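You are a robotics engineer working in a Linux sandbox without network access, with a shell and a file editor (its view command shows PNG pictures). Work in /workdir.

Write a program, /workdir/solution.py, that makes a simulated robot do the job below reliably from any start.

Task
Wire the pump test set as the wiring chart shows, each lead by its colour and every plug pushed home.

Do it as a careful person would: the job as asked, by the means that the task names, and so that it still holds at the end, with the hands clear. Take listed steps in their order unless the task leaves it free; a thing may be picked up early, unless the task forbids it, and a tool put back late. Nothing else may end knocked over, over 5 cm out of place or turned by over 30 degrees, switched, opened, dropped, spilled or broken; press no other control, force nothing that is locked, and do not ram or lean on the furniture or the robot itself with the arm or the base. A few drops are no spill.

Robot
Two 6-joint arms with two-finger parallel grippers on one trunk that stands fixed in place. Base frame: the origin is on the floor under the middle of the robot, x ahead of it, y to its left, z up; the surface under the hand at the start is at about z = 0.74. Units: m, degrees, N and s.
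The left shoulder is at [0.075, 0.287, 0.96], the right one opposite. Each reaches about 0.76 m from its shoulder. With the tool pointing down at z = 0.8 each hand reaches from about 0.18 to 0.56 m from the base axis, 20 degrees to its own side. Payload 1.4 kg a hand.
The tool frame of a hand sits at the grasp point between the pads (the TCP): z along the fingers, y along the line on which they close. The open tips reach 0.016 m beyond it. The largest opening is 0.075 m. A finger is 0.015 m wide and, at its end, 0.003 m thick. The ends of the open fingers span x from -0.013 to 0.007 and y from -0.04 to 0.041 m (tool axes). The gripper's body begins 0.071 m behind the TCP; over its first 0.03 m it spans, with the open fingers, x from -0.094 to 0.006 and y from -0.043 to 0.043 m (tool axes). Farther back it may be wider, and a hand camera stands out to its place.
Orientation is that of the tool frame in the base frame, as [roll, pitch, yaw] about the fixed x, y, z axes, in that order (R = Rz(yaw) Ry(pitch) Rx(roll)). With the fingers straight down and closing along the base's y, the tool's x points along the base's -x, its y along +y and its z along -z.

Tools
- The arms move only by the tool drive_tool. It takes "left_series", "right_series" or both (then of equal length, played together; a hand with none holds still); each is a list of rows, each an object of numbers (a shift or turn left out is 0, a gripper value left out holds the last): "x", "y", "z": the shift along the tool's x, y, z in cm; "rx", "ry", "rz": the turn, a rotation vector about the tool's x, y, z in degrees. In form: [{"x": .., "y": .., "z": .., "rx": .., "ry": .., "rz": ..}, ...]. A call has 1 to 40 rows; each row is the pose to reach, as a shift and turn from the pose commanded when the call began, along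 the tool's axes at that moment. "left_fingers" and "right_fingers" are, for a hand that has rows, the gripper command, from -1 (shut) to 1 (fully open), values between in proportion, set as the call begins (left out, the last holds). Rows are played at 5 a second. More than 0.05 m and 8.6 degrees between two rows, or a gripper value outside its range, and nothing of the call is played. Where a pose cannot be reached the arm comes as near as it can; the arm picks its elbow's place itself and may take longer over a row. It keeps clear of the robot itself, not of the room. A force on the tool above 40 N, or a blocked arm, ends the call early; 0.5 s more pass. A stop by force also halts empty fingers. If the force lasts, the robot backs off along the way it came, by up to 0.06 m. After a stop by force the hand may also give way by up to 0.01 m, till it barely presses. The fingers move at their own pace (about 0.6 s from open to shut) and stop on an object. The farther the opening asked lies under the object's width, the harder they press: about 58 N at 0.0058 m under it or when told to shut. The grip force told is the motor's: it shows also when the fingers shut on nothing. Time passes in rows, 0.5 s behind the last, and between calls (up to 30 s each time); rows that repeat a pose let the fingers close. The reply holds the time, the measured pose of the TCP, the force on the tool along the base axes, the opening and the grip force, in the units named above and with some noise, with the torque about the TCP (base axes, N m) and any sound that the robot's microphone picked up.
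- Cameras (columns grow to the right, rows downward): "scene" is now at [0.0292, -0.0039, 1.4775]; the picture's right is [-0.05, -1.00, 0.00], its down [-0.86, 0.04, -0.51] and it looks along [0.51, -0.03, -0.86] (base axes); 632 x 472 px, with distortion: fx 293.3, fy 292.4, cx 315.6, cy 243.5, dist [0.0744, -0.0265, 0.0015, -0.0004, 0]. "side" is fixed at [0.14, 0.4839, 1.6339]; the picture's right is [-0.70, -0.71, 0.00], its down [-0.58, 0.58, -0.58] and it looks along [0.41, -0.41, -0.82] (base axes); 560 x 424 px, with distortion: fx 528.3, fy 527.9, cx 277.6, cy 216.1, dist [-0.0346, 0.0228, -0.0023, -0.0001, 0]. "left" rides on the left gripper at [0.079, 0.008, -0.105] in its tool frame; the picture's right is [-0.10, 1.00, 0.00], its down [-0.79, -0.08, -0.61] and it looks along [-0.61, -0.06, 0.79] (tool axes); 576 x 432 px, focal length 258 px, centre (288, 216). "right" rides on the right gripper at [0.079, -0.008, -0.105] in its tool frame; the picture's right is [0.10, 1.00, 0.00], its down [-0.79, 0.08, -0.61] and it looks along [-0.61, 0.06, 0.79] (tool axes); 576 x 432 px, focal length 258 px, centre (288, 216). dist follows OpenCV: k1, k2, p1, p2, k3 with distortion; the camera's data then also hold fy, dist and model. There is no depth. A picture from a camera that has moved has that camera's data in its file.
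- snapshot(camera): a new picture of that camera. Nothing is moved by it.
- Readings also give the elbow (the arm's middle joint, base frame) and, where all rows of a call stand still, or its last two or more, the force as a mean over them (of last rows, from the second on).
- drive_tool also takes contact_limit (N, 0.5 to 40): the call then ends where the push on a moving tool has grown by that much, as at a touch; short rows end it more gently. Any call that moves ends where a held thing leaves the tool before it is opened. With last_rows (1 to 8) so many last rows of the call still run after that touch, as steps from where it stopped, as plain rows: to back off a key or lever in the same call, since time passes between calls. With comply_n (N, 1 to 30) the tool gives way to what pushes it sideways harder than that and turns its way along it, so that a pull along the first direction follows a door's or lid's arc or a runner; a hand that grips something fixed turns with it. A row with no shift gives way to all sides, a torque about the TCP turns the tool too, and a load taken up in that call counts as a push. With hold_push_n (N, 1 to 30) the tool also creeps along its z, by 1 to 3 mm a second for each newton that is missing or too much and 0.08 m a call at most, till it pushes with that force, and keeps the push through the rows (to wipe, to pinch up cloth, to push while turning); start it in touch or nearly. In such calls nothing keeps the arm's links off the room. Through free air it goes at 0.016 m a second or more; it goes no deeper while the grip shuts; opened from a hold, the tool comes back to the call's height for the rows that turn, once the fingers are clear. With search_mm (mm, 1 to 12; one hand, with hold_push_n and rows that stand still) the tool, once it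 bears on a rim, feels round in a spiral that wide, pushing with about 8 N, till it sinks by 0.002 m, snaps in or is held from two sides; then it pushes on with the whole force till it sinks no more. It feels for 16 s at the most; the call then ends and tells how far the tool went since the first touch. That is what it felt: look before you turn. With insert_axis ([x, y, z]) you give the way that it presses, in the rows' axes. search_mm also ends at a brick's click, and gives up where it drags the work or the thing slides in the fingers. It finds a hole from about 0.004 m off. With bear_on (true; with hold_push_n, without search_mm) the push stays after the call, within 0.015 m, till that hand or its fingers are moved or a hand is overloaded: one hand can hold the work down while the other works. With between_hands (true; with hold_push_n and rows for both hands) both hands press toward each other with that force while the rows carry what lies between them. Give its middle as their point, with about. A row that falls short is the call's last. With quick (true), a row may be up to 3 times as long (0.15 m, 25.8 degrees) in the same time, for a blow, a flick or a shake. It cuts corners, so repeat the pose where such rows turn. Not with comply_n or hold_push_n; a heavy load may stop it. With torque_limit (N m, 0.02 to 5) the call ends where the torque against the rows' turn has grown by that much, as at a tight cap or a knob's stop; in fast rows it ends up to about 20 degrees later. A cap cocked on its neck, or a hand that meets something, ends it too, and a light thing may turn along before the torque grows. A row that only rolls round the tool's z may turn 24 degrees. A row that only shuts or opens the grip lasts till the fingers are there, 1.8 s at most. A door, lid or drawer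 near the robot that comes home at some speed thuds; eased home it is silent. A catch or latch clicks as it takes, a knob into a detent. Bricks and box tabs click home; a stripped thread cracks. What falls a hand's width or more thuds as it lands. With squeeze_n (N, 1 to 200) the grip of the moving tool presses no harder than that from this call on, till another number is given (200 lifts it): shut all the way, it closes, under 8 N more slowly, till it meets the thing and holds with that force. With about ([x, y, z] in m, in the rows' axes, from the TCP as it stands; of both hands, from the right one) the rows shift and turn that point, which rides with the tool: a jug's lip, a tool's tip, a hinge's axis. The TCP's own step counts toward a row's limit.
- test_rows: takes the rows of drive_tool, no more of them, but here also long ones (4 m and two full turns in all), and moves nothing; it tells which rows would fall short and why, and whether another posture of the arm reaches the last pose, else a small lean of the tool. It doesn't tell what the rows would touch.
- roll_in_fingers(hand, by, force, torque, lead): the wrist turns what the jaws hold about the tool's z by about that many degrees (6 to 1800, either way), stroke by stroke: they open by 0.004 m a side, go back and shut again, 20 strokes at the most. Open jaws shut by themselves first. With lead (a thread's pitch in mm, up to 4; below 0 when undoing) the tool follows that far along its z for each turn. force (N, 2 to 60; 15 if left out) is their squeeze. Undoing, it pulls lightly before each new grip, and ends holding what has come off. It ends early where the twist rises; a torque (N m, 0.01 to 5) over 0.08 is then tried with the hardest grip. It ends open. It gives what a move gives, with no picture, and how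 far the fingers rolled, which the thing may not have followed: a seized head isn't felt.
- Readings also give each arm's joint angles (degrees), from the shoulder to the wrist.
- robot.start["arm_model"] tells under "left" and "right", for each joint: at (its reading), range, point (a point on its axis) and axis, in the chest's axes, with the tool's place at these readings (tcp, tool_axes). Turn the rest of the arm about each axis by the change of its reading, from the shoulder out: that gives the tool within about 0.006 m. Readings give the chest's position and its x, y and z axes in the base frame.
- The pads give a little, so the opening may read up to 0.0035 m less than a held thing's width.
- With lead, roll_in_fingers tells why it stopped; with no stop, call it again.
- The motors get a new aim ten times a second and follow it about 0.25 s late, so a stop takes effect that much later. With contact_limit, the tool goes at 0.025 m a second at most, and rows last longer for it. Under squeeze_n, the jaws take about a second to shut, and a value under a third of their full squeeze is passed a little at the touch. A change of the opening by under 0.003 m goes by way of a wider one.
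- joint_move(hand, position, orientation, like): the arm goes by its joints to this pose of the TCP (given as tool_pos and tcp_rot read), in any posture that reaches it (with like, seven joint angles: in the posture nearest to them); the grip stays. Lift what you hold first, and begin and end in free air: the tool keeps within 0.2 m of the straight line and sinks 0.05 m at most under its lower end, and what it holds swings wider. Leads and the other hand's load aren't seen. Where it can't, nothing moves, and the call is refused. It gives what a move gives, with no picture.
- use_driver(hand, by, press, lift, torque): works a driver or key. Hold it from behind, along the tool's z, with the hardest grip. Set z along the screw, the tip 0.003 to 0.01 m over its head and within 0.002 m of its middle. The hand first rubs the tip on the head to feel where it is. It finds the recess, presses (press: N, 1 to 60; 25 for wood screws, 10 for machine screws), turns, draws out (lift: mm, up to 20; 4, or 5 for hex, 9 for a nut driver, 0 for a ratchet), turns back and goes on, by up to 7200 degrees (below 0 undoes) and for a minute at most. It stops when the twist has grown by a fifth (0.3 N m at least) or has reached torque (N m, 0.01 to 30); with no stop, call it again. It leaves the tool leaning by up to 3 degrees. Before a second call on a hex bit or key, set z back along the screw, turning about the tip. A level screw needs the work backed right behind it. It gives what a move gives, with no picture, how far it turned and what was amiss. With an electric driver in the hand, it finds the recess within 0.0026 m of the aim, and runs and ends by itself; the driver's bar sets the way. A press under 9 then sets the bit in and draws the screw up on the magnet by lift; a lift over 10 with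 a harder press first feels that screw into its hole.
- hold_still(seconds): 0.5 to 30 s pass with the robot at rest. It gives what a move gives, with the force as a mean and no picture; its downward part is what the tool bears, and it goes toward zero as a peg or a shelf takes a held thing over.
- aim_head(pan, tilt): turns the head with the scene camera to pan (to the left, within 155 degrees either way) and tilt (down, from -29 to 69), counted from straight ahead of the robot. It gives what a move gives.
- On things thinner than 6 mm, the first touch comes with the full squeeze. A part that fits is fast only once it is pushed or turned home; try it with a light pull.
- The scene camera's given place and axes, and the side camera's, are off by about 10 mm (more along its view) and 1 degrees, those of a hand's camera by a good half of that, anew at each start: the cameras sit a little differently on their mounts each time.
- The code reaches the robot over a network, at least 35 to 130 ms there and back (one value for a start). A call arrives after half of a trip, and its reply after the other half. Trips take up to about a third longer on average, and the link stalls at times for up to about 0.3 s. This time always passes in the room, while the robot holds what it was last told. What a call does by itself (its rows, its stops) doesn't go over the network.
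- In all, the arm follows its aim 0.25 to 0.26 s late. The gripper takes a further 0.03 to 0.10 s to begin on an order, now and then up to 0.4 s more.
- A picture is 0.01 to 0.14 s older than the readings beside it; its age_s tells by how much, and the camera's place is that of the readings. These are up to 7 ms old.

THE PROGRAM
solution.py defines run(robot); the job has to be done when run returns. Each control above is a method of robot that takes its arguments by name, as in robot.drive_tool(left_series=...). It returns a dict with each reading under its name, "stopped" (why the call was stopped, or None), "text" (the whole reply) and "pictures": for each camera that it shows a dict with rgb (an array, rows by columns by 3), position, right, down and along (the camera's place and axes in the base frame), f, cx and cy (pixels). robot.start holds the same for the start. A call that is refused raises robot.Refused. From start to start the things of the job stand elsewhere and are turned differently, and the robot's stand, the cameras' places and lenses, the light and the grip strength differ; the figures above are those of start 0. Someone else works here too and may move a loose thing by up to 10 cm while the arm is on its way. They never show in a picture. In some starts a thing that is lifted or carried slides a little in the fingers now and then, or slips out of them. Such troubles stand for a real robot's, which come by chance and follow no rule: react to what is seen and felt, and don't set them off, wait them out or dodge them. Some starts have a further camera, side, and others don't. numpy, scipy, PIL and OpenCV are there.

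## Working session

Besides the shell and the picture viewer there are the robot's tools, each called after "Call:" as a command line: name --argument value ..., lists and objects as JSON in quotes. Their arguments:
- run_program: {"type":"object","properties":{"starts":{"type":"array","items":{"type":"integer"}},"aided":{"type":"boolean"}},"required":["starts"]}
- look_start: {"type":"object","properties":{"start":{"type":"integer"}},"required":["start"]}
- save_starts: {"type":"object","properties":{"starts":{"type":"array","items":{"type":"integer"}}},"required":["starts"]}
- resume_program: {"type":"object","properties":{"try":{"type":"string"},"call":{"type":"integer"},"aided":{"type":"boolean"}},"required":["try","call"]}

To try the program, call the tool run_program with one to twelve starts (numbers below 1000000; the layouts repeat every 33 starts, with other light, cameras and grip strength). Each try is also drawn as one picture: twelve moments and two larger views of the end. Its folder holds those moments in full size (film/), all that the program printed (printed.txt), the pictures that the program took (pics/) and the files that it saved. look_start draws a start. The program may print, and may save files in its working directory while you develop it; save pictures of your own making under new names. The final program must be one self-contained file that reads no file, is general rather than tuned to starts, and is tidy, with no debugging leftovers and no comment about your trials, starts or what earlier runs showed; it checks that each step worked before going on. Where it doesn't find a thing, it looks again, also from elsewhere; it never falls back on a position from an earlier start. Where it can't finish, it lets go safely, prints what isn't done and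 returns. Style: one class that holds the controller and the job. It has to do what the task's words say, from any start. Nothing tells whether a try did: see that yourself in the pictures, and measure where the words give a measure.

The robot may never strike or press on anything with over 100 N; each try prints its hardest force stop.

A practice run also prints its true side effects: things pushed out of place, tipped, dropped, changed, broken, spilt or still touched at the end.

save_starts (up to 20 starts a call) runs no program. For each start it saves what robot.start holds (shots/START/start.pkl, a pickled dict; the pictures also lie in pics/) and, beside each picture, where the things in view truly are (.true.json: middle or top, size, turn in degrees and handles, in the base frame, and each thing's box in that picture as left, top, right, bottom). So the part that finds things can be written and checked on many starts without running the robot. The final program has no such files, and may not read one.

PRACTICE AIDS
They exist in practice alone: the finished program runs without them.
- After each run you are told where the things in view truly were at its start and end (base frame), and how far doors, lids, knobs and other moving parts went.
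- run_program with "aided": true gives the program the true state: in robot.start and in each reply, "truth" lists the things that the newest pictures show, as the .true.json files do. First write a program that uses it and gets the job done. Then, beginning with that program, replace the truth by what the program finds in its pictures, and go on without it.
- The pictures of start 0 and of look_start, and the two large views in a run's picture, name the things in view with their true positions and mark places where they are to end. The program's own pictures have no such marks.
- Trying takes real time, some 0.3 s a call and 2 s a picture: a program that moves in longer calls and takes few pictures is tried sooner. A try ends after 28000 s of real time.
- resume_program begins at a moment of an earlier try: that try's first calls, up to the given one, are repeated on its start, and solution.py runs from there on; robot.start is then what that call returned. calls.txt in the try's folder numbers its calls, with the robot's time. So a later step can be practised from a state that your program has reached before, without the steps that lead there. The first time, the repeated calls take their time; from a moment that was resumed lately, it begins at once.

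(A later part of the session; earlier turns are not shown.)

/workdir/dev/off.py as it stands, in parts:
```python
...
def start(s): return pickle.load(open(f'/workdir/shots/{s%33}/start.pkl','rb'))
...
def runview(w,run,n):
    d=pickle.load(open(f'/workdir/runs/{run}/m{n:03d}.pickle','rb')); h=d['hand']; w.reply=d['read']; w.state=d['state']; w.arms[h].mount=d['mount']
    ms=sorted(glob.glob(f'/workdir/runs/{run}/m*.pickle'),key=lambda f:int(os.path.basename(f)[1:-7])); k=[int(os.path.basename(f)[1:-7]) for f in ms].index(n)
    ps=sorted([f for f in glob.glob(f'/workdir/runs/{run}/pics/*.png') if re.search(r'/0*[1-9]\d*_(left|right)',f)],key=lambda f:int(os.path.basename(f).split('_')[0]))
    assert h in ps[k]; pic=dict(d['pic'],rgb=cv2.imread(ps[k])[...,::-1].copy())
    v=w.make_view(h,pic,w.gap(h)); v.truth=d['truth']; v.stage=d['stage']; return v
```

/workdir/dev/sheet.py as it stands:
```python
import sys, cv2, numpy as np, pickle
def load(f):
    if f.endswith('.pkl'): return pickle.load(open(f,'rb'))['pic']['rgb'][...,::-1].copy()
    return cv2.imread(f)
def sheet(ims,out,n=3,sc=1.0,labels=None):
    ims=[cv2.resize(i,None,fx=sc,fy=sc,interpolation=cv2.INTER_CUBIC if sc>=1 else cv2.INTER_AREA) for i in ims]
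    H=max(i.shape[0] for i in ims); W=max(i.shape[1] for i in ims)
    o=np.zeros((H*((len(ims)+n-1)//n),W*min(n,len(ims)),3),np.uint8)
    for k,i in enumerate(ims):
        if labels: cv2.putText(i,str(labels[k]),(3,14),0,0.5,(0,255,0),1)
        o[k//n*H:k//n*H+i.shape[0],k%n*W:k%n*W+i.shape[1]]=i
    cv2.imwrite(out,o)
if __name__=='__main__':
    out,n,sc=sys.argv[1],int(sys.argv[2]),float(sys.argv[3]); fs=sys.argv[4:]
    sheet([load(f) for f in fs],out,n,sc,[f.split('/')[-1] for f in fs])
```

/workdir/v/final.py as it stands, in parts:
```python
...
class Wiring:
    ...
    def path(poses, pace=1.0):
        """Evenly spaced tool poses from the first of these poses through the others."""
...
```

```bash
cd /workdir; cat src/p2_arm.py
```

```text
class Wiring:
    """The controller of both arms and the wiring job."""

    def __init__(self, robot):
        self.robot, self.reply = robot, robot.start
        self.arms = {hand: self.load_arm(hand) for hand in HANDS}
        # What is learnt on the way: each arm's joint errors, then each box's x, y and yaw.
        self.state = np.zeros(21)
        self.state_cov = np.diag(np.r_[JOINT_ERROR, JOINT_ERROR, (0.1, 0.1, 0.02) * 3] ** 2)
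        self.boxes, self.sockets, self.plugs, self.ghosts = {}, [], [], []
        self.clutter = np.ones(BENCH.shape[:2], np.float32)
        # The hands that are free, the leads drawn out so far, and what has failed how badly.
        self.hands, self.draws, self.trouble, self.sounds = HANDS, [], Counter(), ""

    # ------------------------------------------------------------------ arms

    def load_arm(self, hand):
        start = self.robot.start
        model, chest = start["arm_model"][hand], frame(start["chest position"])
        chest[:3, :3] = np.transpose(start["chest axes"])
        used = np.flatnonzero(norm(model["axis"], axis=1) > 0.5)
        axes = np.array(model["axis"])[used] @ chest[:3, :3].T
        tool = frame(model["tcp"])
        tool[:3, :3] = Rotation.from_matrix(np.transpose(model["tool_axes"])).as_matrix()
        mount = inv(self.read_pose(hand)) @ self.camera_pose(start["pictures"][hand])
        return Record(used=used, at=np.radians(model["at"])[used], tool=chest @ tool,
                      limits=np.radians(model["range"])[used].T, told_mount=mount, mount=mount,
                      points=carry(chest, model["point"])[used], slot=6 * HANDS.index(hand) + np.arange(6),
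                      axes=axes / norm(axes, axis=1, keepdims=True))

    def read_pose(self, hand):
        pose = frame(self.reply[hand + "_tool_pos"])
        pose[:3, :3] = Rotation.from_euler("xyz", self.reply[hand + "_tcp_rot"], True).as_matrix()
        return pose

    def angles(self, hand):
        return np.radians(self.reply[hand + "_joint angles"])[self.arms[hand].used]

    def gap(self, hand):
        return self.reply[hand + "_finger_gap"]

    def holding(self, hand):
        return self.gap(hand) > 0.003 and self.reply[hand + "_finger_force"] > 20

    def forward(self, hand, angles, point=(0, 0, 0)):
        """The tool's pose at these joint angles, and the Jacobian of a point on the tool."""
        arm, pose, links = self.arms[hand], np.eye(4), np.tile(np.eye(4), (6, 1, 1))
        links[:, :3, :3] = Rotation.from_rotvec(arm.axes * (angles - arm.at)[:, None]).as_matrix()
        links[:, :3, 3] = arm.points - np.einsum("nij,nj->ni", links[:, :3, :3], arm.points)
        points, axes = [], []
        for link, origin, axis in zip(links, arm.points, arm.axes):
            pose = pose @ link
            points.append(carry(pose, origin))
            axes.append(pose[:3, :3] @ axis)
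        pose = pose @ arm.tool
        return pose, np.hstack([np.cross(axes, carry(pose, point) - points), axes]).T

    def inverse(self, hand, target, angles=POSTURE):
        """The joint angles for a tool pose, and the degrees they keep from their limits."""
        weights = np.array([1, 1, 1, 0.2, 0.2, 0.2])
        for _ in range(25):
            pose, slopes = self.forward(hand, angles)
            error = weights * np.r_[(target - pose)[:3, 3], untwist(target @ inv(pose))[3:]]
            if norm(error) < 5e-5:
                return angles, self.margin(hand, angles)
            slopes = weights[:, None] * slopes
            step = np.linalg.solve(slopes.T @ slopes + 1e-4 * np.eye(6), slopes.T @ error)
            angles = angles + step * min(1, 0.5 / np.abs(step).max())
        return angles, -90

    def margin(self, hand, angles):
        low, high = self.arms[hand].limits
        return np.degrees(np.minimum(angles - low, high - angles).min())

    def correction(self, hand, angles, state):
        """What takes the tool's pose as read to where the tool truly is."""
        truly = self.forward(hand, angles + state[self.arms[hand].slot])[0]
        return truly @ inv(self.forward(hand, angles)[0])

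    def pose(self, hand):
        return self.correction(hand, self.angles(hand), self.state) @ self.read_pose(hand)

    def as_read(self, hand, pose):
        """What the readings will tell when the tool truly has this pose."""
        angles = self.inverse(hand, pose, self.angles(hand))[0] - self.state[self.arms[hand].slot]
        return inv(self.correction(hand, angles, self.state)) @ pose

    def learn(self, hand, noise, misfit):
        """A Kalman update of the state, by a misfit that would be zero if it were right."""
        rest = misfit(self.state)
        slopes = np.transpose([(misfit(self.state + step) - rest) / 1e-5 for step in np.eye(21) * 1e-5])
        play = slopes[:, self.arms[hand].slot] * JOINT_PLAY
        spread = slopes @ self.state_cov @ slopes.T + noise + play @ play.T
        surprise = rest @ np.linalg.solve(spread, rest) / len(rest)
        self.debug3 = surprise
        gain = self.state_cov @ slopes.T @ inv(spread) / max(1, surprise / 3)
        self.state = self.state - gain @ rest
        self.state_cov = self.state_cov - gain @ slopes @ self.state_cov

    def play(self, hand, steps, **options):
        """Drive a hand through poses that are given in its present tool frame."""
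        units = np.r_[np.full(3, 100), np.full(3, np.degrees(1))]
        rows = [dict(zip(("x", "y", "z", "rx", "ry", "rz"), (untwist(step) * units).tolist()))
                for step in steps]
        try:
            self.reply = self.robot.drive_tool(**{hand + "_series": rows}, **options)
        except self.robot.Refused as refusal:
            raise Setback(f"a move of the {hand} hand was refused ({refusal})") from refusal
        self.sounds += str(self.reply.get("heard", ""))

    def set_gap(self, hand, width):
        """Open or shut the fingers, again if a stop has halted them."""
        for _ in range(3):
            if abs(self.gap(hand) - width) > 0.002:
                self.play(hand, [np.eye(4)], **{hand + "_fingers": 2 * width / FULL_GAP - 1})
            if not self.reply["stopped"]:
                return

    @staticmethod
    def path(poses, pace=1.0):
        """Evenly spaced tool poses from the first of these poses through the others."""
        points, rows = [np.r_[pose[:3, 3], hand_angles(pose)] for pose in poses], []
        for start, end in zip(points, points[1:]):
            count = max(norm((end - start)[:3]) / 0.03, np.abs(end - start)[3:].sum() / 8) / pace
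            rows += [hand_frame(point[:3], *point[3:])
                     for point in np.linspace(start, end, int(count) + 2)[1:]]
        return rows

    def move(self, hand, *poses, pace=1.0):
        """Move through poses; with a lead in hand in short stretches, in case it catches."""
        way = [self.read_pose(hand)] + [self.as_read(hand, pose) for pose in poses]
        rows = way[:1] + self.path(way, pace)
        stretch, allowed = (int(2 / pace), 0.035) if self.holding(hand) else (40, 0.055)
        for first in range(0, len(rows) - 1, stretch):
            start, *part = rows[first:first + stretch + 1]
            self.play(hand, [inv(start) @ row for row in part])
            if self.reply["stopped"]:
                raise Setback(f"the {hand} hand met something ({self.reply['stopped']})")
            if norm((self.read_pose(hand) - part[-1])[:3, 3]) > allowed:
                back = self.path([part[-1], self.read_pose(hand)])[:40]
                self.play(hand, [inv(part[-1]) @ row for row in back])
                raise Setback(f"the {hand} hand was held back")

    def settle(self, hand, target, tolerance, point=(0, 0, 0)):
        """Repeat a move until a point of the tool is there, in spite of sag and friction."""
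        for _ in range(6):
            error = inv(self.pose(hand)) @ target
            if norm(carry(error, point) - point) < tolerance and norm(untwist(error)[3:]) < 0.025:
                return
            self.move(hand, target, pace=0.4)

    def pressing(self, hand, angles, point, force):
        """The joint angles to aim at, so that the soft joints press with a force at a point."""
        return angles + self.forward(hand, angles, point)[1][:3].T @ force / STIFFNESS

    def push(self, hand, point, axes, stages, pace=1.0):
        """Press a point of the tool through stages of (advance, force ahead, leftward, upward)."""
        def aim(stage):
            there = self.inverse(hand, frame(axes[:3, 0] * stage[0]) @ start, angles)[0]
            there = self.pressing(hand, there, point, axes[:3, :3] @ stage[1:])
            return inv(start) @ self.forward(hand, there)[0]

        angles, steps, stages = self.angles(hand), [], np.array([(0, 0, 0, 0), *stages])
        start = self.forward(hand, angles)[0]
        for stage, following in zip(stages, stages[1:]):
            change = untwist(inv(aim(stage)) @ aim(following)) / pace
            count = max(norm(change[:3]) / 0.043, norm(change[3:]) / 0.135,
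                        abs(following[0] - stage[0]) / 0.0025)
            steps += map(aim, np.linspace(stage, following, int(count) + 2)[1:])
        self.play(hand, steps[:40])

    # ------------------------------------------------------------------ keeping clear

    def hand_points(self, gap):
        """Points along the edges of the fingers, the gripper's body and the camera."""
        lines = [self.finger(part, side, gap) for part in (FINGER_BACK, FINGER_FRONT) for side in (1, -1)]
        lines += [corners(*block)[[0, 1, 3, 2, 6, 7, 5, 4, 0, 2, 3, 7, 6, 4, 5, 1]] for block in HAND_BLOCKS]
        return np.vstack([np.r_[segments(line, 0.01)[0], line] for line in lines])

    def fingertip_level(self, pose, gap):
        tips = np.r_[FINGER_BACK[:1], FINGER_FRONT[:2]]
        return min(carry(pose, self.finger(tips, side, gap))[:, 2].min() for side in (1, -1))

    def blocks(self, cable=0.0):
        """The boxes and the plugs in them, as (pose, lower corner, upper corner)."""
        for name, box in self.boxes.items():
            pose, half, (behind, top) = self.box_pose(box), PANELS[name][0] / 2 + 0.002, ROOFS[name]
            yield pose, (0, -half, -SOCKET_HEIGHT), (0.1, half, PANEL_TOP)
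            yield pose, (behind, -half, 0), (0.1, half, top)
        for socket in self.sockets:
            if socket.done:
                yield self.socket_pose(socket), np.subtract(PLUG_BLOCK[0], (cable, 0, 0)), PLUG_BLOCK[1]

    def clearances(self, poses, points, cable=0.0):
        """For each tool pose, how near the hand comes to the wall, a box or a plug in one."""
        cloud, gaps = np.array([carry(pose, points) for pose in poses]), [np.ones(len(poses))]
        if "MOTOR" in self.boxes:
            wall = self.box_pose(self.boxes["MOTOR"])[1, 3] - WALL
            gaps.append(cloud[..., 1].min(axis=1) - wall)
            gaps.append([carry(pose, WRIST)[:, 1].min() - WRIST_RADIUS - wall for pose in poses])
        for pose, low, high in self.blocks(cable):
            local = carry(inv(pose), cloud)
            gaps.append(norm(local - np.clip(local, low, high), axis=2).min(axis=1))
        return np.min(gaps, axis=0)

    def within_reach(self, hand, pose):
        """The pose, drawn toward the middle of the arm's range as far as it has to be."""
        inward = np.r_[(0.27, 0.29 * SIDE[hand]) - pose[:2, 3], 0]
        for share in np.arange(0, 0.7, 0.04):
            if self.inverse(hand, frame(share * inward) @ pose)[1] > 1:
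                return frame(share * inward) @ pose
        return pose

    def travel(self, hand, goal, load=np.zeros((0, 3))):
        """Go to a pose by the most direct way that is clear, with an idle other hand parked."""
        for other in set(self.hands) - {hand}:
            self.park(other)
        start, points = self.pose(hand), np.r_[self.hand_points(self.gap(hand)), load]
        wanted, best = min(0.03, 0.9 * self.clearances([start, goal], points).min()), (-1, None)
        for lift in (None, (0.01, 0.03), (0.02, 0.06), (0.06, 0.03), (0.06, 0.09), (0.11, 0.05)):
            way = [self.within_reach(hand, raised(end, *lift)) for end in (start, goal) if lift] + [goal]
            room = self.clearances(self.path([start, *way], 0.5), points).min()
            best = max(best, (room, way), key=lambda option: option[0])
            if room >= wanted:
                break
        self.move(hand, *best[1])

    def park(self, hand):
        start, goal = self.pose(hand), hand_frame((0.25, 0.42 * SIDE[hand], 0.96), tilt=10)
        if norm(start[:3, 3] - goal[:3, 3]) > 0.05:
            self.move(hand, self.within_reach(hand, raised(start, max(0, 0.91 - start[2, 3]), 0.03)), goal)
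```

```bash
cd /workdir/runs/048_start2038; python3 - <<'E'
import json,glob,cv2,numpy as np
fs=sorted([f for f in glob.glob('pics/*.json') if '/000_' not in f],key=lambda f:int(f.split('/')[-1].split('_')[0]))
snaps=[c for c in (l.split() for l in open('calls.txt')) if c[3]=='snapshot']
ims=[]
for f,s in zip(fs,snaps):
    j=json.load(open(f)); t=float(s[1])
    if 600<t<650 or 815<t<850:
        p=np.array(j['position']);a=np.array(j['along']);d=np.array(j['down'])
        tcp=p+0.131*a-0.002*d
        print(s[0],t,f,np.round(tcp,3),'yaw',round(np.degrees(np.arctan2(a[1],a[0]))),'tilt',round(52+np.degrees(np.arcsin(a[2]))))
        im=cv2.imread(f[:-5]+'.png'); cv2.putText(im,f[5:-5]+f' t{t}',(5,20),0,0.7,(0,255,0),2); ims.append(cv2.resize(im,(384,288)))
print(len(ims))
while len(ims)%4: ims.append(ims[0]*0)
cv2.imwrite('/tmp/a.png',np.vstack([np.hstack(ims[i:i+4]) for i in range(0,len(ims),4)]))
E
awk '$2>605 && $2<640' calls.txt | tr '\n' ';'; echo;  awk '$2>815 && $2<845' calls.txt | tr '\n' ';'; ls pics | grep scene | head
```

```text
437 606.9 pics/483_right.json [ 0.38  -0.565  0.915] yaw 12 tilt -2
440 613.6 pics/486_right.json [ 0.343 -0.538  0.818] yaw -51 tilt 35
442 615.0 pics/489_right.json [ 0.346 -0.537  0.783] yaw -55 tilt 36
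453 628.9 pics/500_right.json [ 0.313 -0.209  0.901] yaw 6 tilt -2
455 631.8 pics/502_right.json [ 0.398 -0.453  0.902] yaw 7 tilt -1
457 635.7 pics/504_right.json [ 0.402 -0.045  0.904] yaw 6 tilt -2
459 637.8 pics/506_right.json [ 0.28  -0.045  0.901] yaw 5 tilt -2
461 641.2 pics/508_right.json [ 0.278 -0.416  0.902] yaw 7 tilt -1
465 647.4 pics/513_left.json [0.402 0.104 0.899] yaw -5 tilt 0
467 649.2 pics/515_left.json [0.283 0.102 0.899] yaw -4 tilt -1
591 816.5 pics/643_right.json [ 0.376 -0.565  0.914] yaw 10 tilt -2
594 823.0 pics/646_right.json [ 0.282 -0.545  0.818] yaw -47 tilt 36
596 824.5 pics/648_right.json [ 0.284 -0.537  0.782] yaw -55 tilt 35
607 837.4 pics/659_right.json [ 0.311 -0.23   0.901] yaw 6 tilt -2
609 839.9 pics/662_right.json [ 0.342 -0.449  0.904] yaw 7 tilt -1
611 843.9 pics/664_right.json [ 0.398 -0.047  0.901] yaw 6 tilt -2
613 845.9 pics/666_right.json [ 0.284 -0.043  0.899] yaw 5 tilt -2
615 849.3 pics/668_right.json [ 0.276 -0.417  0.905] yaw 6 tilt -1
18
436 606.8 s drive_tool;437 606.9 s snapshot;438 609.0 s drive_tool;439 613.5 s drive_tool;440 613.6 s snapshot;441 614.9 s drive_tool;442 615.0 s snapshot;443 616.0 s drive_tool;444 617.3 s drive_tool;445 618.1 s drive_tool;446 619.0 s drive_tool;447 620.0 s drive_tool;448 622.0 s drive_tool;449 623.0 s drive_tool;450 624.3 s drive_tool;451 625.5 s drive_tool;452 628.8 s drive_tool;453 628.9 s snapshot;454 631.7 s drive_tool;455 631.8 s snapshot;456 635.6 s drive_tool;457 635.7 s snapshot;458 637.6 s drive_tool;459 637.8 s snapshot;
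590 816.4 s drive_tool;591 816.5 s snapshot;592 818.5 s drive_tool;593 822.8 s drive_tool;594 823.0 s snapshot;595 824.4 s drive_tool;596 824.5 s snapshot;597 825.6 s drive_tool;598 826.8 s drive_tool;599 827.6 s drive_tool;600 828.4 s drive_tool;601 829.5 s drive_tool;602 830.6 s drive_tool;603 831.6 s drive_tool;604 832.8 s drive_tool;605 834.1 s drive_tool;606 837.3 s drive_tool;607 837.4 s snapshot;608 839.8 s drive_tool;609 839.9 s snapshot;610 843.8 s drive_tool;611 843.9 s snapshot;000_scene.json
000_scene.png
```

View /tmp/a.png

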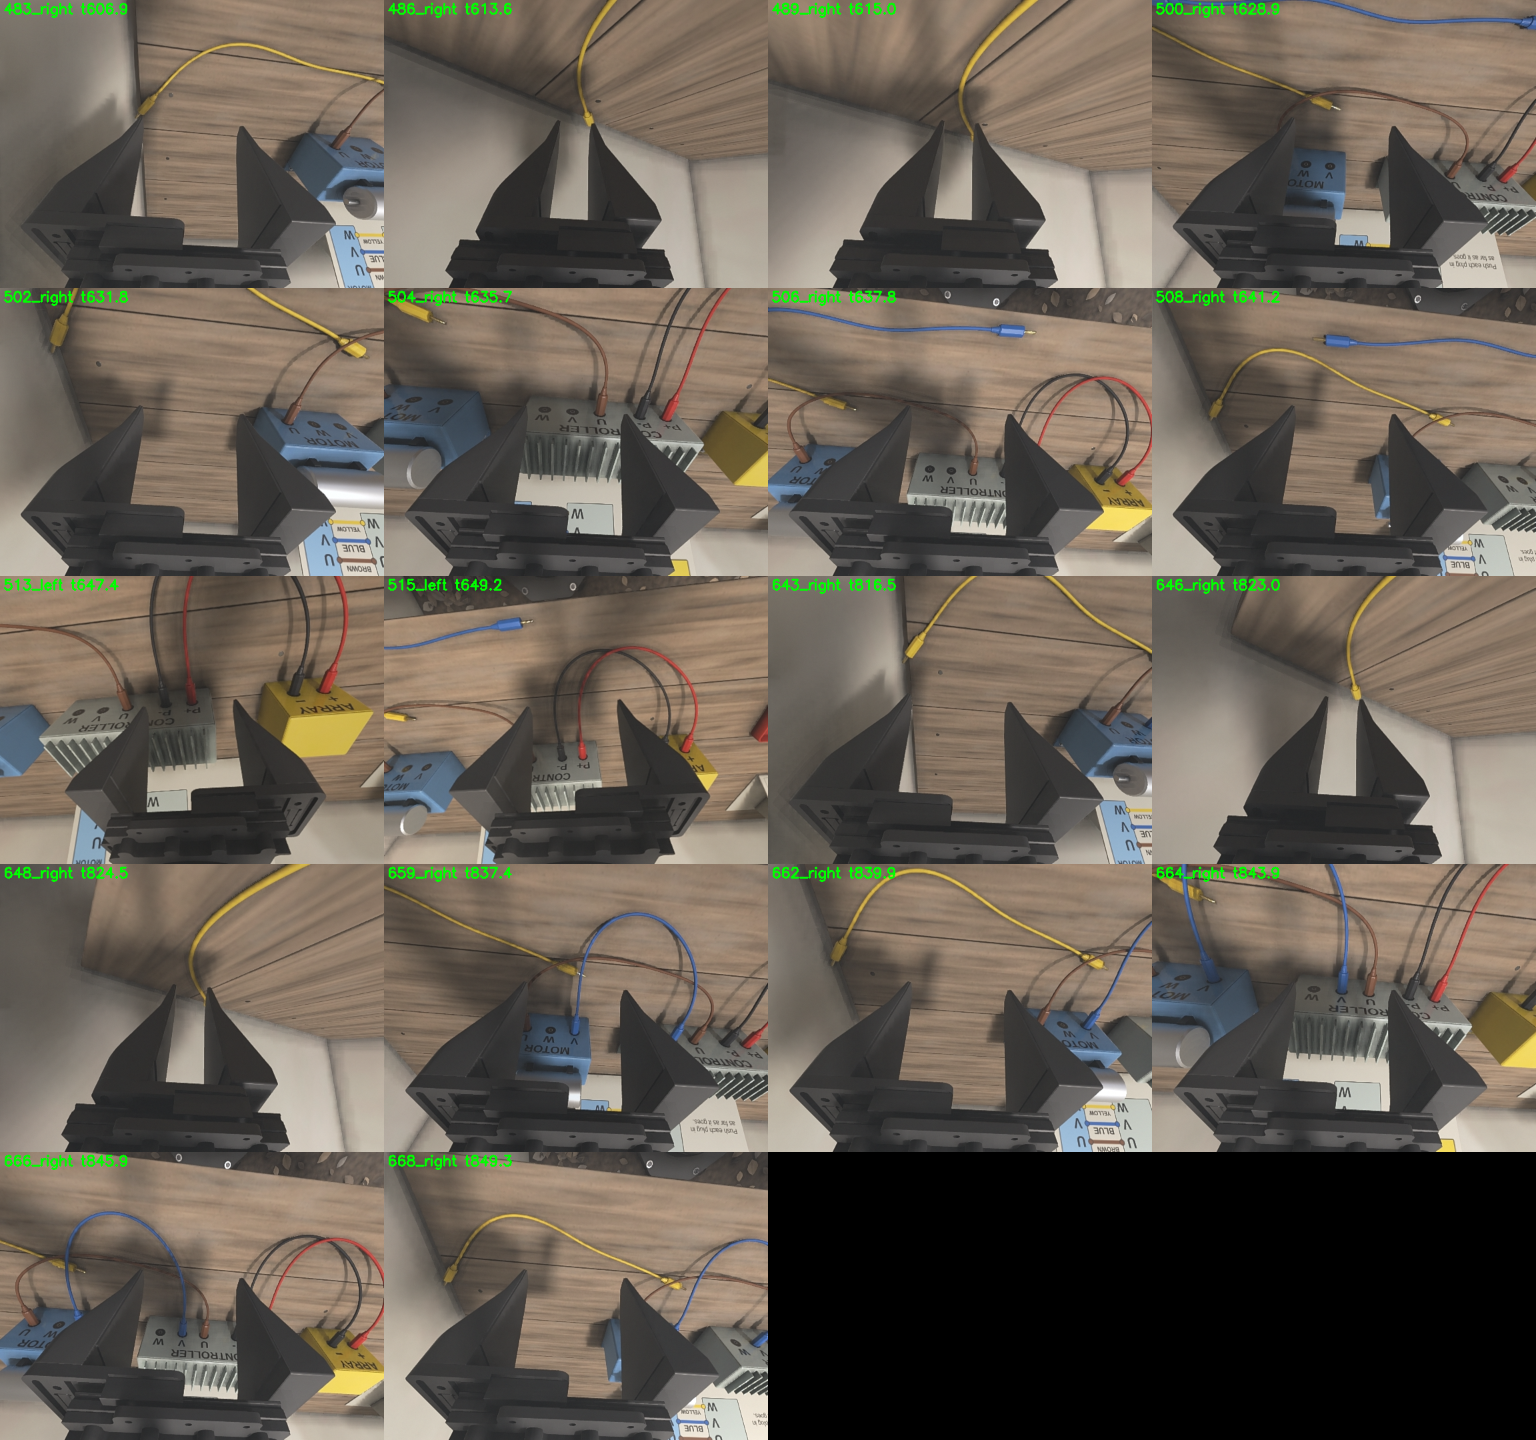

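```bash
cd /workdir; sed -n 1,140p src/p1_head.py; cat dev/rv.py; cat dev/wrap.py | head -70
```

```text
"""Wire the pump test set: find the boxes, read their labels, and plug in five leads.

Poses are 4 x 4 matrices. A plug's frame lies where its pin leaves the body, a socket's
frame on the panel; both have x along the pin and z up, so they coincide when it is home.
"""
from collections import Counter
from itertools import product
from types import SimpleNamespace as Record

import cv2
import numpy as np
from numpy.linalg import inv, norm
from scipy import fft
from scipy.optimize import linear_sum_assignment
from scipy.spatial.transform import Rotation

HANDS = ("left", "right")
SIDE = {"left": 1, "right": -1}
# The height of the bench, and the least x at which a low hand clears the robot's own stand.
TABLE, STAND = 0.74, 0.138
# How far to the right of the motor an arm may go and still clear the wall at the bench's end.
WALL = 0.365

# The arms: joint stiffness (N m / rad), how far a joint's reading may be off and its play
# (rad), and a posture from which inverse kinematics starts.
STIFFNESS = np.array([80, 80, 80, 10, 10, 10])
JOINT_ERROR, JOINT_PLAY = np.radians([1, 1.3, 1.3, 2, 2, 2.2]), np.radians(0.4)
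POSTURE = np.radians([0, 25, 110, 20, 90, 0])

# The wiring chart: the two sockets of each lead.
CHART = {
    "red": (("ARRAY", "*"), ("CONTROLLER", "P+")),
    "black": (("ARRAY", "_"), ("CONTROLLER", "P-")),
    "brown": (("CONTROLLER", "U"), ("MOTOR", "U")),
    "blue": (("CONTROLLER", "V"), ("MOTOR", "V")),
    "yellow": (("CONTROLLER", "W"), ("MOTOR", "W")),
}

# Front panels: width, sockets from left to right, and the labels to be found over them.
PANELS = {
    "ARRAY": (0.096, (0.021, -0.021), ("*", "_")),
    "CONTROLLER": (0.234, (0.09, 0.05, -0.01, -0.05, -0.09), ("P+", "P-", "U", "V", "W")),
    "MOTOR": (0.136, (0.042, 0.0, -0.042), ("U", "V", "W")),
}
# What stands on a box: how far behind its panel that begins, and how high above the sockets.
ROOFS = {"ARRAY": (0, 0.054), "CONTROLLER": (0.004, 0.074), "MOTOR": (0.015, 0.1)}
SOCKET_HEIGHT, SOCKET_RADIUS, PANEL_TOP = 0.045, 0.009, 0.054
LABEL_LINE, TITLE_LINE, INK_PIXEL = 0.0147, 0.0355, 0.00025
LETTER_UNITS = {"ARRAY": 0.000965, "CONTROLLER": 0.00094, "MOTOR": 0.00094}

# A plug: its pin, and its body, boot and cable as prisms of (sides, (x, radius), (x, radius)).
PIN, BODY, PLUG_RADIUS, LEAD = 0.016, 0.03, 0.0063, 0.486
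PLUG_PARTS = ((8, (0, 0.0064), (-BODY, 0.0068)), (16, (-BODY, 0.0046), (-0.043, 0.0026)),
              (16, (-0.043, 0.0024), (-0.049, 0.0024)))
# The room that it takes, and how much of the cable behind it is too stiff to be pushed aside.
PLUG_BLOCK, STIFF_CABLE = ((-0.05, -0.007, -0.007), (0.002, 0.007, 0.007)), 0.022

# How each colour differs from the bench in log(R/G), log(G/B): direction and strength.
TINTS = {"red": (-3, 0.9), "black": (-126, 0.25), "brown": (10, 0.24), "blue": (-133, 0.9),
         "yellow": (89, 0.95)}
# The same difference for a plug in glare and for one in shade.
SHADES = {"red": ((0.33, -0.11), (1.2, -0.02)), "black": ((-0.08, -0.1), (-0.16, -0.2)),
          "brown": ((0.06, -0.06), (0.33, 0.16)), "blue": ((-0.25, -0.4), (-0.75, -0.76)),
          "yellow": ((0.03, 0.35), (0.03, 1.05))}
# Weights of log(R), log(G) and log(B) by which the brass pin stands out from a plug's body.
BRASS = {**dict.fromkeys(CHART, (-2, 5, -2)), "yellow": (-1, -1, 2)}
VEIL, FAINT_EDGE = 20, 0.012
# How clear a sighting of a plug has to be to be followed, to be noted, and to end the search.
FAINT, LIKELY, CERTAIN = 0.62, 0.95, 1.3

# The strip of the bench that is mapped, in cells of this size.
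CELL = 0.002
BENCH = np.mgrid[0.16:0.56:CELL, -0.7:0.76:CELL, TABLE + PLUG_RADIUS:1:1][..., 0].transpose(1, 2, 0)

# One finger in the tool frame, with y counted outward from its pad.
FINGER_BACK = np.array([(0.004, 0.0022, 0.0155), (0.004, 0.007, -0.0114), (0.004, 0.0098, -0.0194),
                        (0.004, 0.0188, -0.0407), (0.003, 0.026, -0.054), (0.003, 0.026, -0.068)])
FINGER_FRONT = np.array([(0.003, 0, 0.0157), (-0.0074, 0, 0.0155), (-0.0205, 0, 0.0009),
                         (-0.0437, 0.001, -0.0276), (-0.064, 0, -0.041), (-0.089, 0, -0.048)])
# The gripper's body and the camera, as opposite corners.
HAND_BLOCKS = (((-0.094, -0.044, -0.13), (0.006, 0.044, -0.071)),
               ((0.052, -0.028, -0.14), (0.1, 0.028, -0.095)))
# The wrist behind them, as the ends of its axis and the room that it needs round that.
WRIST, WRIST_RADIUS = ((-0.044, 0, -0.12), (-0.044, 0, -0.24)), 0.07
FULL_GAP, PICK_GAP, GRIP_GAPS = 0.075, 0.024, (0.009, 0.0138)

# A plug is held with the fingers tilted along it and its front this far ahead of the TCP.
TILT, OVERHANG, GRIP_POINT = 37, 0.029, (-0.022, 0, 0)
# Where the pin feels for the hole, in mm to the left of and above the socket's middle as seen.
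FEELING = ((0, -2), (0, -3.5), (0, -1.5), (0, 1), (2.5, -2), (-2.5, -2), (0, -5.5))
# The push that feels for it, as (advance, force).
PROBE = ((0.007, 1), (0.011, 5), (0.016, 10), (0.017, 16), (0.017, 16), (0.014, 0))
# The pushes that follow, as (force, upward or downward lean, how deep the pin has to be by then).
SHOVES = ((24, 5, 0.003), (27, 9, 0.006), (30, 11, 0.008), (30, 12, 0.009))
# Each attempt at a job adds to its trouble; with this much it is given up.
HOPELESS = 120
# A plug whose best grasp costs more than this is towed by its cable first.
TOWING = 60


def arc(x, y, a, b, start, end):
    angles = np.radians(np.linspace(start, end, 16))
    return list(zip(x + a * np.cos(angles), y + b * np.sin(angles)))


def bowl(low, right):
    bend = arc(right - 3.4, (12.95 + low) / 2, 3.4, (12.95 - low) / 2, 90, -90)
    return [(2.8, 12.95), *bend, (2.8, low)]


# The lettering of the panels as (advance, strokes); "*" and "_" are a lone plus and minus.
STEM = [(2.85, -2), (2.85, 16)]
GLYPHS = {
    "A": (14.8, [[(1.3, -2), (7.4, 14.4), (13.5, -2)], [(4, 4.7), (11, 4.7)]]),
    "C": (14.8, [arc(7.9, 7.05, 5.6, 6.1, 30, 330)]),
    "E": (13.7, [STEM, [(2.8, 12.95), (11.2, 12.95)], [(2.8, 7.1), (10.6, 7.1)],
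                 [(2.8, 1.15), (11.6, 1.15)]]),
    "L": (12.5, [STEM, [(2.8, 1.15), (10.7, 1.15)]]),
    "M": (17.1, [STEM, [(3.4, 15), (8.5, 0.2), (13.7, 15)], [(14.3, -2), (14.3, 16)]]),
    "N": (14.8, [STEM, [(3, 14), (11.9, 0)], [(12.1, -2), (12.1, 16)]]),
    "O": (15.9, [arc(7.95, 7.05, 5.65, 6.1, 0, 180), arc(7.95, 7.05, 5.65, 6.1, 180, 360)]),
    "P": (13.7, [STEM, bowl(6.1, 11.5)]),
    "R": (14.8, [STEM, bowl(6.5, 12.1), [(8.8, 6.3), (13.8, -2)]]),
    "T": (12.5, [[(6.25, -2), (6.25, 13)], [(1.5, 12.95), (11, 12.95)]]),
    "U": (14.8, [[(2.7, 16), *arc(7.4, 5.2, 4.7, 4.2, 180, 360), (12.1, 16)]]),
    "V": (13.7, [[(1, 16), (6.85, 0), (12.7, 16)]]),
    "W": (19.3, [[(1.1, 16), (5.4, -0.4), (9.65, 14.4), (13.9, -0.4), (18.2, 16)]]),
    "Y": (11.8, [[(-1.1, 16), (4.95, 6.2), (11, 16)], [(4.95, 6.2), (4.95, -2)]]),
    "+": (12.0, [[(2, 6.8), (10, 6.8)], [(6, 2.8), (6, 10.8)]]),
    "-": (6.8, [[(2, 5.3), (4.8, 5.3)]]),
    "*": (12.4, [[(1.6, 7.7), (10.4, 7.7)], [(6, 3.3), (6, 12.1)]]),
    "_": (12.0, [[(1, 6.65), (11, 6.65)]]),
}


def frame(position=(0, 0, 0), yaw=0.0, roll=0.0, tilt=0.0):
    """A pose turned to the left by yaw, rolled about its x, then with its x raised by tilt."""
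    pose = np.eye(4)
    pose[:3, :3] = Rotation.from_euler("ZXY", [yaw, roll, -tilt], degrees=True).as_matrix()
    pose[:3, 3] = position
"""python3 dev/rv.py run ncols scale n1 n2 ... -> v/a.png of the raw pictures"""
import sys,glob,os,re,cv2,numpy as np; sys.path.insert(0,'/workdir/dev')
from sheet import sheet
def picfile(run,n):
    ms=sorted(int(os.path.basename(f)[1:-7]) for f in glob.glob(f'/workdir/runs/{run}/m*.pickle'))
    ps=sorted([f for f in glob.glob(f'/workdir/runs/{run}/pics/*.png') if re.search(r'/0*[1-9]\d*_(left|right)',f)],key=lambda f:int(os.path.basename(f).split('_')[0]))
    return ps[ms.index(n)]
if __name__=='__main__':
    run,nc,sc=sys.argv[1],int(sys.argv[2]),float(sys.argv[3]); ns=[int(a) for a in sys.argv[4:]]
    sheet([np.clip((cv2.imread(picfile(run,n))/255)**.8*265,0,255).astype(np.uint8) for n in ns],'/workdir/v/a.png',nc,sc,ns)


# ======================= development logging =======================
import pickle, time, os
class Cap(BaseException): pass
np.set_printoptions(precision=4, suppress=True, linewidth=200)
_Base = Wiring
def _p(T): return f"[{T[0,3]*1e3:.1f} {T[1,3]*1e3:.1f} {T[2,3]*1e3:.1f} y{heading(T):.1f} p{np.degrees(np.arcsin(T[2,0])):.1f}]"
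class Wiring(_Base):
    def __init__(s, robot):
        s.f = open('log.txt', 'w'); s.n = 0; s.calls = 0; s.stage = ''
        super().__init__(robot)
    def log(s, *a): print(f"{s.calls:3d} t{s.reply['time_s']:.0f}", *a, file=s.f, flush=True)
    def __setattr__(s, k, v):
        object.__setattr__(s, k, v)
        if k in ('debug4', 'debug7'):
            view, r = v; plug = k == 'debug4'
            s.log('     see' if plug else '     pan', s.n, None if r.pose is None else _p(r.pose), 'in tool', None if r.pose is None else ((inv(view.tool) @ r.pose)[:3, 3] * 1000).round(1), f'{r.sharp:.2f} {r.tinted:.2f} {s.colour_of(view, r.pose)}' if plug else f'{r.clear:.2f}')
            if plug:
                m = s.plug_marks(view, r.pose[None]); px = m.pixels[0]; ok = np.sum(sample(view.grain, m.pixels) * m.grain, 2)[0] > .3; vis = sample(view.free, m.pixels)[0] > .5
            else:
                px, n, rr, found, vis, sw = s.debug; ok = found & (np.abs(rr) < .9)
            lo = np.clip(px.min(0) - 25, 0, [560, 420]).astype(int); hi = np.clip(px.max(0) + 25, lo + 8, [576, 432]).astype(int)
            sc = min(2.5, 300 / max(hi - lo)); im = np.clip((view.rgb[..., ::-1] / 255) ** .7 * 270, 0, 255).astype(np.uint8)
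            z = cv2.resize(im[lo[1]:hi[1], lo[0]:hi[0]], None, fx=sc, fy=sc, interpolation=cv2.INTER_CUBIC)
            for p, f, vv in zip(px, ok, vis):
                cv2.circle(z, tuple(((p - lo + .5) * sc).astype(int).tolist()), 0, (255, 128, 0) if not vv else (0, 255, 0) if f else (0, 0, 255), -1)
            cv2.imwrite(f"{'o' if plug else 'p'}{s.n:03d}.png", z)
        if k == 'debug9': s.hand = v[1].hand; s.log('  tow', _p(v[0].pose), v[1].hand, 'spot', _p(v[1].spot), 'angles', hand_angles(v[1].spot @ v[1].pose).round(), f'{v[1].cost:.0f} back {v[1].back:.3f} alone {v[1].alone} tips {s.fingertip_level(s.pose(s.hand), s.gap(s.hand)):.4f}', s.reply[s.hand + '_force'], 'seen', _p(v[2]))
        if k == 'debug8': s.log('  inspect', *v)
        if k == 'debug5': s.log('     landed', (v[0] * 1000).round(1), 'shift', (v[1] * 1000).round(1), 'tips', round(s.fingertip_level(s.pose(s.hand), s.gap(s.hand)), 4), s.reply[s.hand + '_force'])
        if k == 'debug6': s.log('     depth', v[0], round(v[1] * 1000, 1), (v[2] * 1000).round(1), s.reply[s.hand + '_force'], [(*t[:3], t[4]) for t in s.true(s.stage, True)])
    def true(s, colour, held=False, r=None):
        t = [t for t in (r or s.reply).get('truth') or [] if t['name'] == colour + ' plug']
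        if held: t = sorted(t, key=lambda t: norm(t['centre'] - s.pose(s.hand)[:3, 3]))[:1]
        return [(*t['centre'], t['yaw'], t['tilt']) for t in t]
    def play(s, hand, steps, **o):
        if s.calls > 1500: raise Cap
        super().play(hand, steps, **o); s.calls += 1; r = s.reply
        if r['stopped'] or r.get('heard'): s.log('     !!', (r['stopped'] or '')[:70], r.get('heard'), r[hand + '_force'])
        if 'reach' in r['text'] or 'short' in r['text']: s.log('     text', [l[:150] for l in r['text'].split(chr(10)) if 'reach' in l or 'short' in l])
        if hand + '_fingers' in o and r[hand + '_finger_force'] > 5: s.log('     gap', r[hand + '_finger_gap'], r[hand + '_finger_force'])
    def settle(s, hand, target, tol, point=(0, 0, 0)):
        c = s.calls; super().settle(hand, target, tol, point); e = inv(s.pose(hand)) @ target
        if s.calls - c > 5: s.log('     settle', s.calls - c, round(norm(carry(e, point) - point) * 1000, 1), np.degrees(untwist(e)[3:]).round(1))
    def look(s, hand):
        r = s.robot.snapshot(camera=hand); s.calls += 1; s.n = s.calls; pic = r['pictures'][hand]
        pickle.dump(dict(pic={k: v for k, v in pic.items() if k != 'rgb'}, read={k: v for k, v in s.reply.items() if k not in ('pictures', 'truth', 'arm_model')}, truth=r.get('truth'),
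                         state=s.state, mount=s.arms[hand].mount, hand=hand, stage=s.stage), open(f'm{s.n:03d}.pickle', 'wb'))
        return s.make_view(hand, pic, s.gap(hand))
    def survey(s, *a, **k):
        s.stage = 'survey'; c = s.calls; old = list(s.plugs); super().survey(*a, **k)
        if s.calls > c: s.log('survey', s.calls - c, *[f'{p.colour}[{p.pose[0,3]*1e3:.0f} {p.pose[1,3]*1e3:.0f} y{heading(p.pose):.0f}]{p.clear:.2f}' for p in s.plugs if not any(p is o for o in old)])
    def find_boxes(s):
        super().find_boxes(); s.log('boxes', s.state[12:], [b.labels for b in s.boxes.values()])
    def carry_out(s, job):
        s.robot.snapshot(camera='scene'); s.calls += 1
        g = job.grasp; s.hand = g.hand; s.stage = job.plug.colour
        if not g.hand:
            s.log('JOB TOW', job.name, _p(job.plug.pose)); return super().carry_out(job)
        s.log('JOB', job.name, _p(job.plug.pose), *((job.socket.box.name[:4], job.socket.label) if job.socket else ()), g.hand, 'direct' if g.direct else 'lay', f'turn={g.turn} tilt={g.tilt} lean={g.lean} roll={g.roll} cost={g.cost:.0f}')
        super().carry_out(job)
    def clear_hand(s, hand):
        super().clear_hand(hand); s.log('  done', sum(x.done for x in s.sockets))
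    def look_down(s, *a):
        v = super().look_down(*a); return v
    def pull_apart(s, hand):
        s.log('HOLD', hand); super().pull_apart(hand); s.log('RELEASE', hand); s.hand = hand
    def reseat(s, k):
        s.log('RESEAT', k.colour, k.box.name, k.out); s.stage = k.colour; s.hand = min((*s.insertion_roll(h, k), h) for h in HANDS)[2]; super().reseat(k)
```

```bash
cd /workdir; grep -n "def spot_panel" -A32 src/p3_see.py; grep -n "def make_view" -A28 src/p3_see.py; grep -n "def look(" -A8 src/p3_see.py;  grep -n "def place" -A8 src/p3_see.py; cat dev/off.py | head -50; ls dev
```

```text
211:    def spot_panel(self, view, box):
212-        """A known panel's pose and covariance as this view shows it, or None."""
213-        pose, steps = self.box_pose(box), np.linspace(-1, 1, 5)
214-        middles = project(view, carry(pose, box.edges[0]))
215-        if np.mean(sample(view.free, middles[None])) < 0.3:
216-            return None
217-        planes = [pose @ frame((0.02 * ahead, 0, 0), 4 * yaw, 4 * roll)
218-                  for ahead in steps for yaw in steps[::2] for roll in steps]
219-        score, guess = self.match_panel(view, box, planes, (30, 30))
220-        pose, cov, share = self.fit_panel(view, box, pose, doubt(20, 6), guess)
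221-        self.debug2 = score, share
222-        return (pose, cov) if score > 0.4 and share > 0.7 else None
223-
224-    def learn_panel(self, view, box):
225-        """Improve the calibration and a box's place by this view; gives the panel as seen."""
226-        found = self.spot_panel(view, box)
227-        if found is None:
228-            return None
229-        seen = inv(view.tool) @ found[0]
230-        self.learn(view.hand, found[1] + doubt(1.5, 0.7), lambda state: untwist(
231-            inv(self.correction(view.hand, view.angles, state) @ view.read @ seen)
232-            @ self.box_pose(box, state)))
233-        return self.place(view) @ seen
234-
235-    def read_labels(self, view, name, pose):
236-        """The labels from left to right, and how far that reading leads any swap of two."""
237-        width, places, words = PANELS[name]
238-        scores = np.zeros((len(places), len(words)))
239-        for column, word in enumerate(words):
240-            template = self.panel_model(name, [word] * len(places)).template
241-            ink = self.rectify(view, pose, template.shape, (0, 0))
242-            for row, y in enumerate(places):
243-                centre = round((width / 2 - y) * 1000)
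15:    def make_view(self, hand, picture, gap):
16-        rgb = picture["rgb"].astype(np.float32)
17-        tones = np.log(np.maximum(cv2.GaussianBlur(rgb, (0, 0), 0.7) - VEIL, 6))
18-        view = Record(hand=hand, read=self.camera_pose(picture) @ inv(self.arms[hand].told_mount),
19-                      angles=self.angles(hand), focal=picture["f"], rgb=rgb,
20-                      centre=np.array([picture["cx"], picture["cy"]]), wood=None, grain=None,
21-                      dark=-np.log(rgb.mean(axis=2) + 5), chroma=-np.diff(tones, axis=2),
22-                      free=np.ones(rgb.shape[:2], np.float32))
23-        tool = self.place(view)
24-        view.free[:2] = view.free[-2:] = view.free[:, :2] = view.free[:, -2:] = 0
25-        for side in (1, -1):
26-            back, front = (self.finger(part, side, gap) for part in (FINGER_BACK, FINGER_FRONT))
27-            self.blank(view, carry(tool, np.r_[back[:3], front[:4]]))
28-            self.blank(view, carry(tool, np.r_[back[2:], front[3:]]))
29-        body = np.array(list(product((0.008, -0.09), (-0.046, 0.046), (-0.058, -0.11))))
30-        self.blank(view, carry(tool, body))
31-        return view
32-
33-    def place(self, view):
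34-        """Set a view's tool and camera poses by the present calibration."""
35-        view.tool = self.correction(view.hand, view.angles, self.state) @ view.read
36-        view.eye = view.tool @ self.arms[view.hand].mount
37-        return view.tool
38-
39-    @staticmethod
40-    def finger(points, side, gap):
41-        return (points + [0, gap / 2, 0]) * [1, side, 1]
42-
43-    @staticmethod
3:    def look(self, hand):
4-        """A picture of a hand's camera with the tool's pose and a mask of the usable pixels."""
5-        picture = self.robot.snapshot(camera=hand)["pictures"][hand]
6-        return self.make_view(hand, picture, self.gap(hand))
7-
8-    @staticmethod
9-    def camera_pose(picture):
10-        pose = frame(picture["position"])
11-        axes = np.array([picture["right"], picture["down"], picture["along"]]).T
33:    def place(self, view):
34-        """Set a view's tool and camera poses by the present calibration."""
35-        view.tool = self.correction(view.hand, view.angles, self.state) @ view.read
36-        view.eye = view.tool @ self.arms[view.hand].mount
37-        return view.tool
38-
39-    @staticmethod
40-    def finger(points, side, gap):
41-        return (points + [0, gap / 2, 0]) * [1, side, 1]
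"""offline harness"""
import sys,glob,pickle,time,re,os,types; sys.path.insert(0,'/workdir/dev')
import numpy as np, cv2
from sheet import sheet
np.set_printoptions(precision=4,suppress=True,linewidth=170)
def load():
    code=''.join(open(p).read() for p in sorted(glob.glob('/workdir/src/p*.py')))
    open('/workdir/v/gen.py','w').write(code)
    g={}; exec(compile(code,'/workdir/v/gen.py','exec'),g)
    class W(g['Wiring']):
        def __init__(s,st): super().__init__(types.SimpleNamespace(start=st))
        def view(s,f):
            d=pickle.load(open(f,'rb')); h=os.path.basename(f).split('_')[1]; s.reply=d['read']
            v=s.make_view(h,d['pic'],s.gap(h)); v.truth=d['snap'].get('truth'); return v
    g['W']=W; return g
def start(s): return pickle.load(open(f'/workdir/shots/{s%33}/start.pkl','rb'))
def overlay(v,dbg,box=None,sc=3,gam=0.7):
    px,n,r,found,vis,sw=dbg
    if box is None:
        lo=np.clip(px.min(0)-12,0,[560,420]).astype(int); hi=np.clip(px.max(0)+12,lo+8,[576,432]).astype(int); box=(*lo,*hi)
    im=np.clip((v.rgb[...,::-1]/255)**gam*270,0,255).astype(np.uint8)
    z=cv2.resize(im[box[1]:box[3],box[0]:box[2]],None,fx=sc,fy=sc,interpolation=cv2.INTER_CUBIC)
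    for p,nn,rr,f,vv in zip(px,n,r,found,vis):
        q=tuple(((p-box[:2]+.5)*sc).astype(int)); 
        cv2.circle(z,q,1,(0,255,0) if f and abs(rr)<.9 else (0,0,255) if vv else (255,128,0),-1)
    return z
def runview(w,run,n):
    d=pickle.load(open(f'/workdir/runs/{run}/m{n:03d}.pickle','rb')); h=d['hand']; w.reply=d['read']; w.state=d['state']; w.arms[h].mount=d['mount']
    ms=sorted(glob.glob(f'/workdir/runs/{run}/m*.pickle'),key=lambda f:int(os.path.basename(f)[1:-7])); k=[int(os.path.basename(f)[1:-7]) for f in ms].index(n)
    ps=sorted([f for f in glob.glob(f'/workdir/runs/{run}/pics/*.png') if re.search(r'/0*[1-9]\d*_(left|right)',f)],key=lambda f:int(os.path.basename(f).split('_')[0]))
    assert h in ps[k]; pic=dict(d['pic'],rgb=cv2.imread(ps[k])[...,::-1].copy())
    v=w.make_view(h,pic,w.gap(h)); v.truth=d['truth']; v.stage=d['stage']; return v
a1.py
a2.py
a3.py
a4.py
a5.py
b1.py
b10.py
b11.py
b2.py
b3.py
b4.py
b5.py
b6.py
b7.py
b8.py
b9.py
base.py
base2.py
base3.py
base4.py
c1.py
c2.py
c3.py
c4.py
c5.py
c6.py
c7.py
drag.py
ed.py
edge.py
face0.py
feel.py
fresh.py
ghost.py
gripreg.py
hue.py
hue2.py
hueplot.py
ins.py
kin.py
m1.py
near.py
off.py
prof.py
r1.py
r2.py
raw.py
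rest.py
rv.py
scenes.py
seq.py
sheet.py
simdraw.py
stuck.py
sum.sh
t1.py
t10.py
t11.py
t12.py
t13.py
t2.py
t3.py
t4.py
t5.py
t6.py
t7.py
t8.py
t9.py
track.py
track0.py
util.py
v1.py
v2.py
v3.py
w1.py
w2.py
w3.py
w4.py
wrap.py
x1.py
x2.py
x3.py
y1.py
y2.py
y3.py
y4.py
y5.py
yaw.py
z1.py
z2.py
z2b.py
z3.py
z4.py
z5.py
z6.py
z7.py
z8.py
zoomg.py
```

```bash
cd /workdir/dev; cat > wall2.py <<'E'
from off import *
g=load(); ims=[]
for run in sorted(glob.glob('/workdir/runs/044_*')+glob.glob('/workdir/runs/047_*')):
    run=os.path.basename(run); s=int(run.split('start')[1]); w=g['W'](start(s)); best=None
    for f in sorted(glob.glob(f'/workdir/runs/{run}/m0[0-3]?.pickle')):
        d=pickle.load(open(f,'rb'))
        if d['hand']=='right' and (best is None or d['pic']['position'][1]<best[0]): best=(d['pic']['position'][1],int(os.path.basename(f)[1:-7]))
    v=runview(w,run,best[1]); st=w.state[12:].reshape(3,3); face,my=st[np.argmin(st[:,1])][:2]
    grid=np.mgrid[0.05:-0.27:-0.001,-0.25:-0.45:-0.001,0:1][...,0].transpose(1,2,0)+(face,my,0.74)
    im=np.clip(g['sample'](v.rgb,g['project'](v,grid))[...,::-1],0,255).astype(np.uint8).copy()
    for off,col in ((0.365,(0,255,0)),(0.39,(0,0,255)),(0.34,(255,0,0))):
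        u=int(round((off-0.25)*1000)); im[::4,u]=col
    cv2.putText(im,f'{s} {s%33} {face:.2f} {my+0.27:.2f}',(2,14),0,0.5,(0,255,255),1); ims.append(im)
while len(ims)%6: ims.append(ims[0]*0)
cv2.imwrite('/tmp/a.png',np.vstack([np.hstack(ims[i:i+6]) for i in range(0,len(ims),6)]))
E
python3 wall2.py
```

```text
(no output)
```

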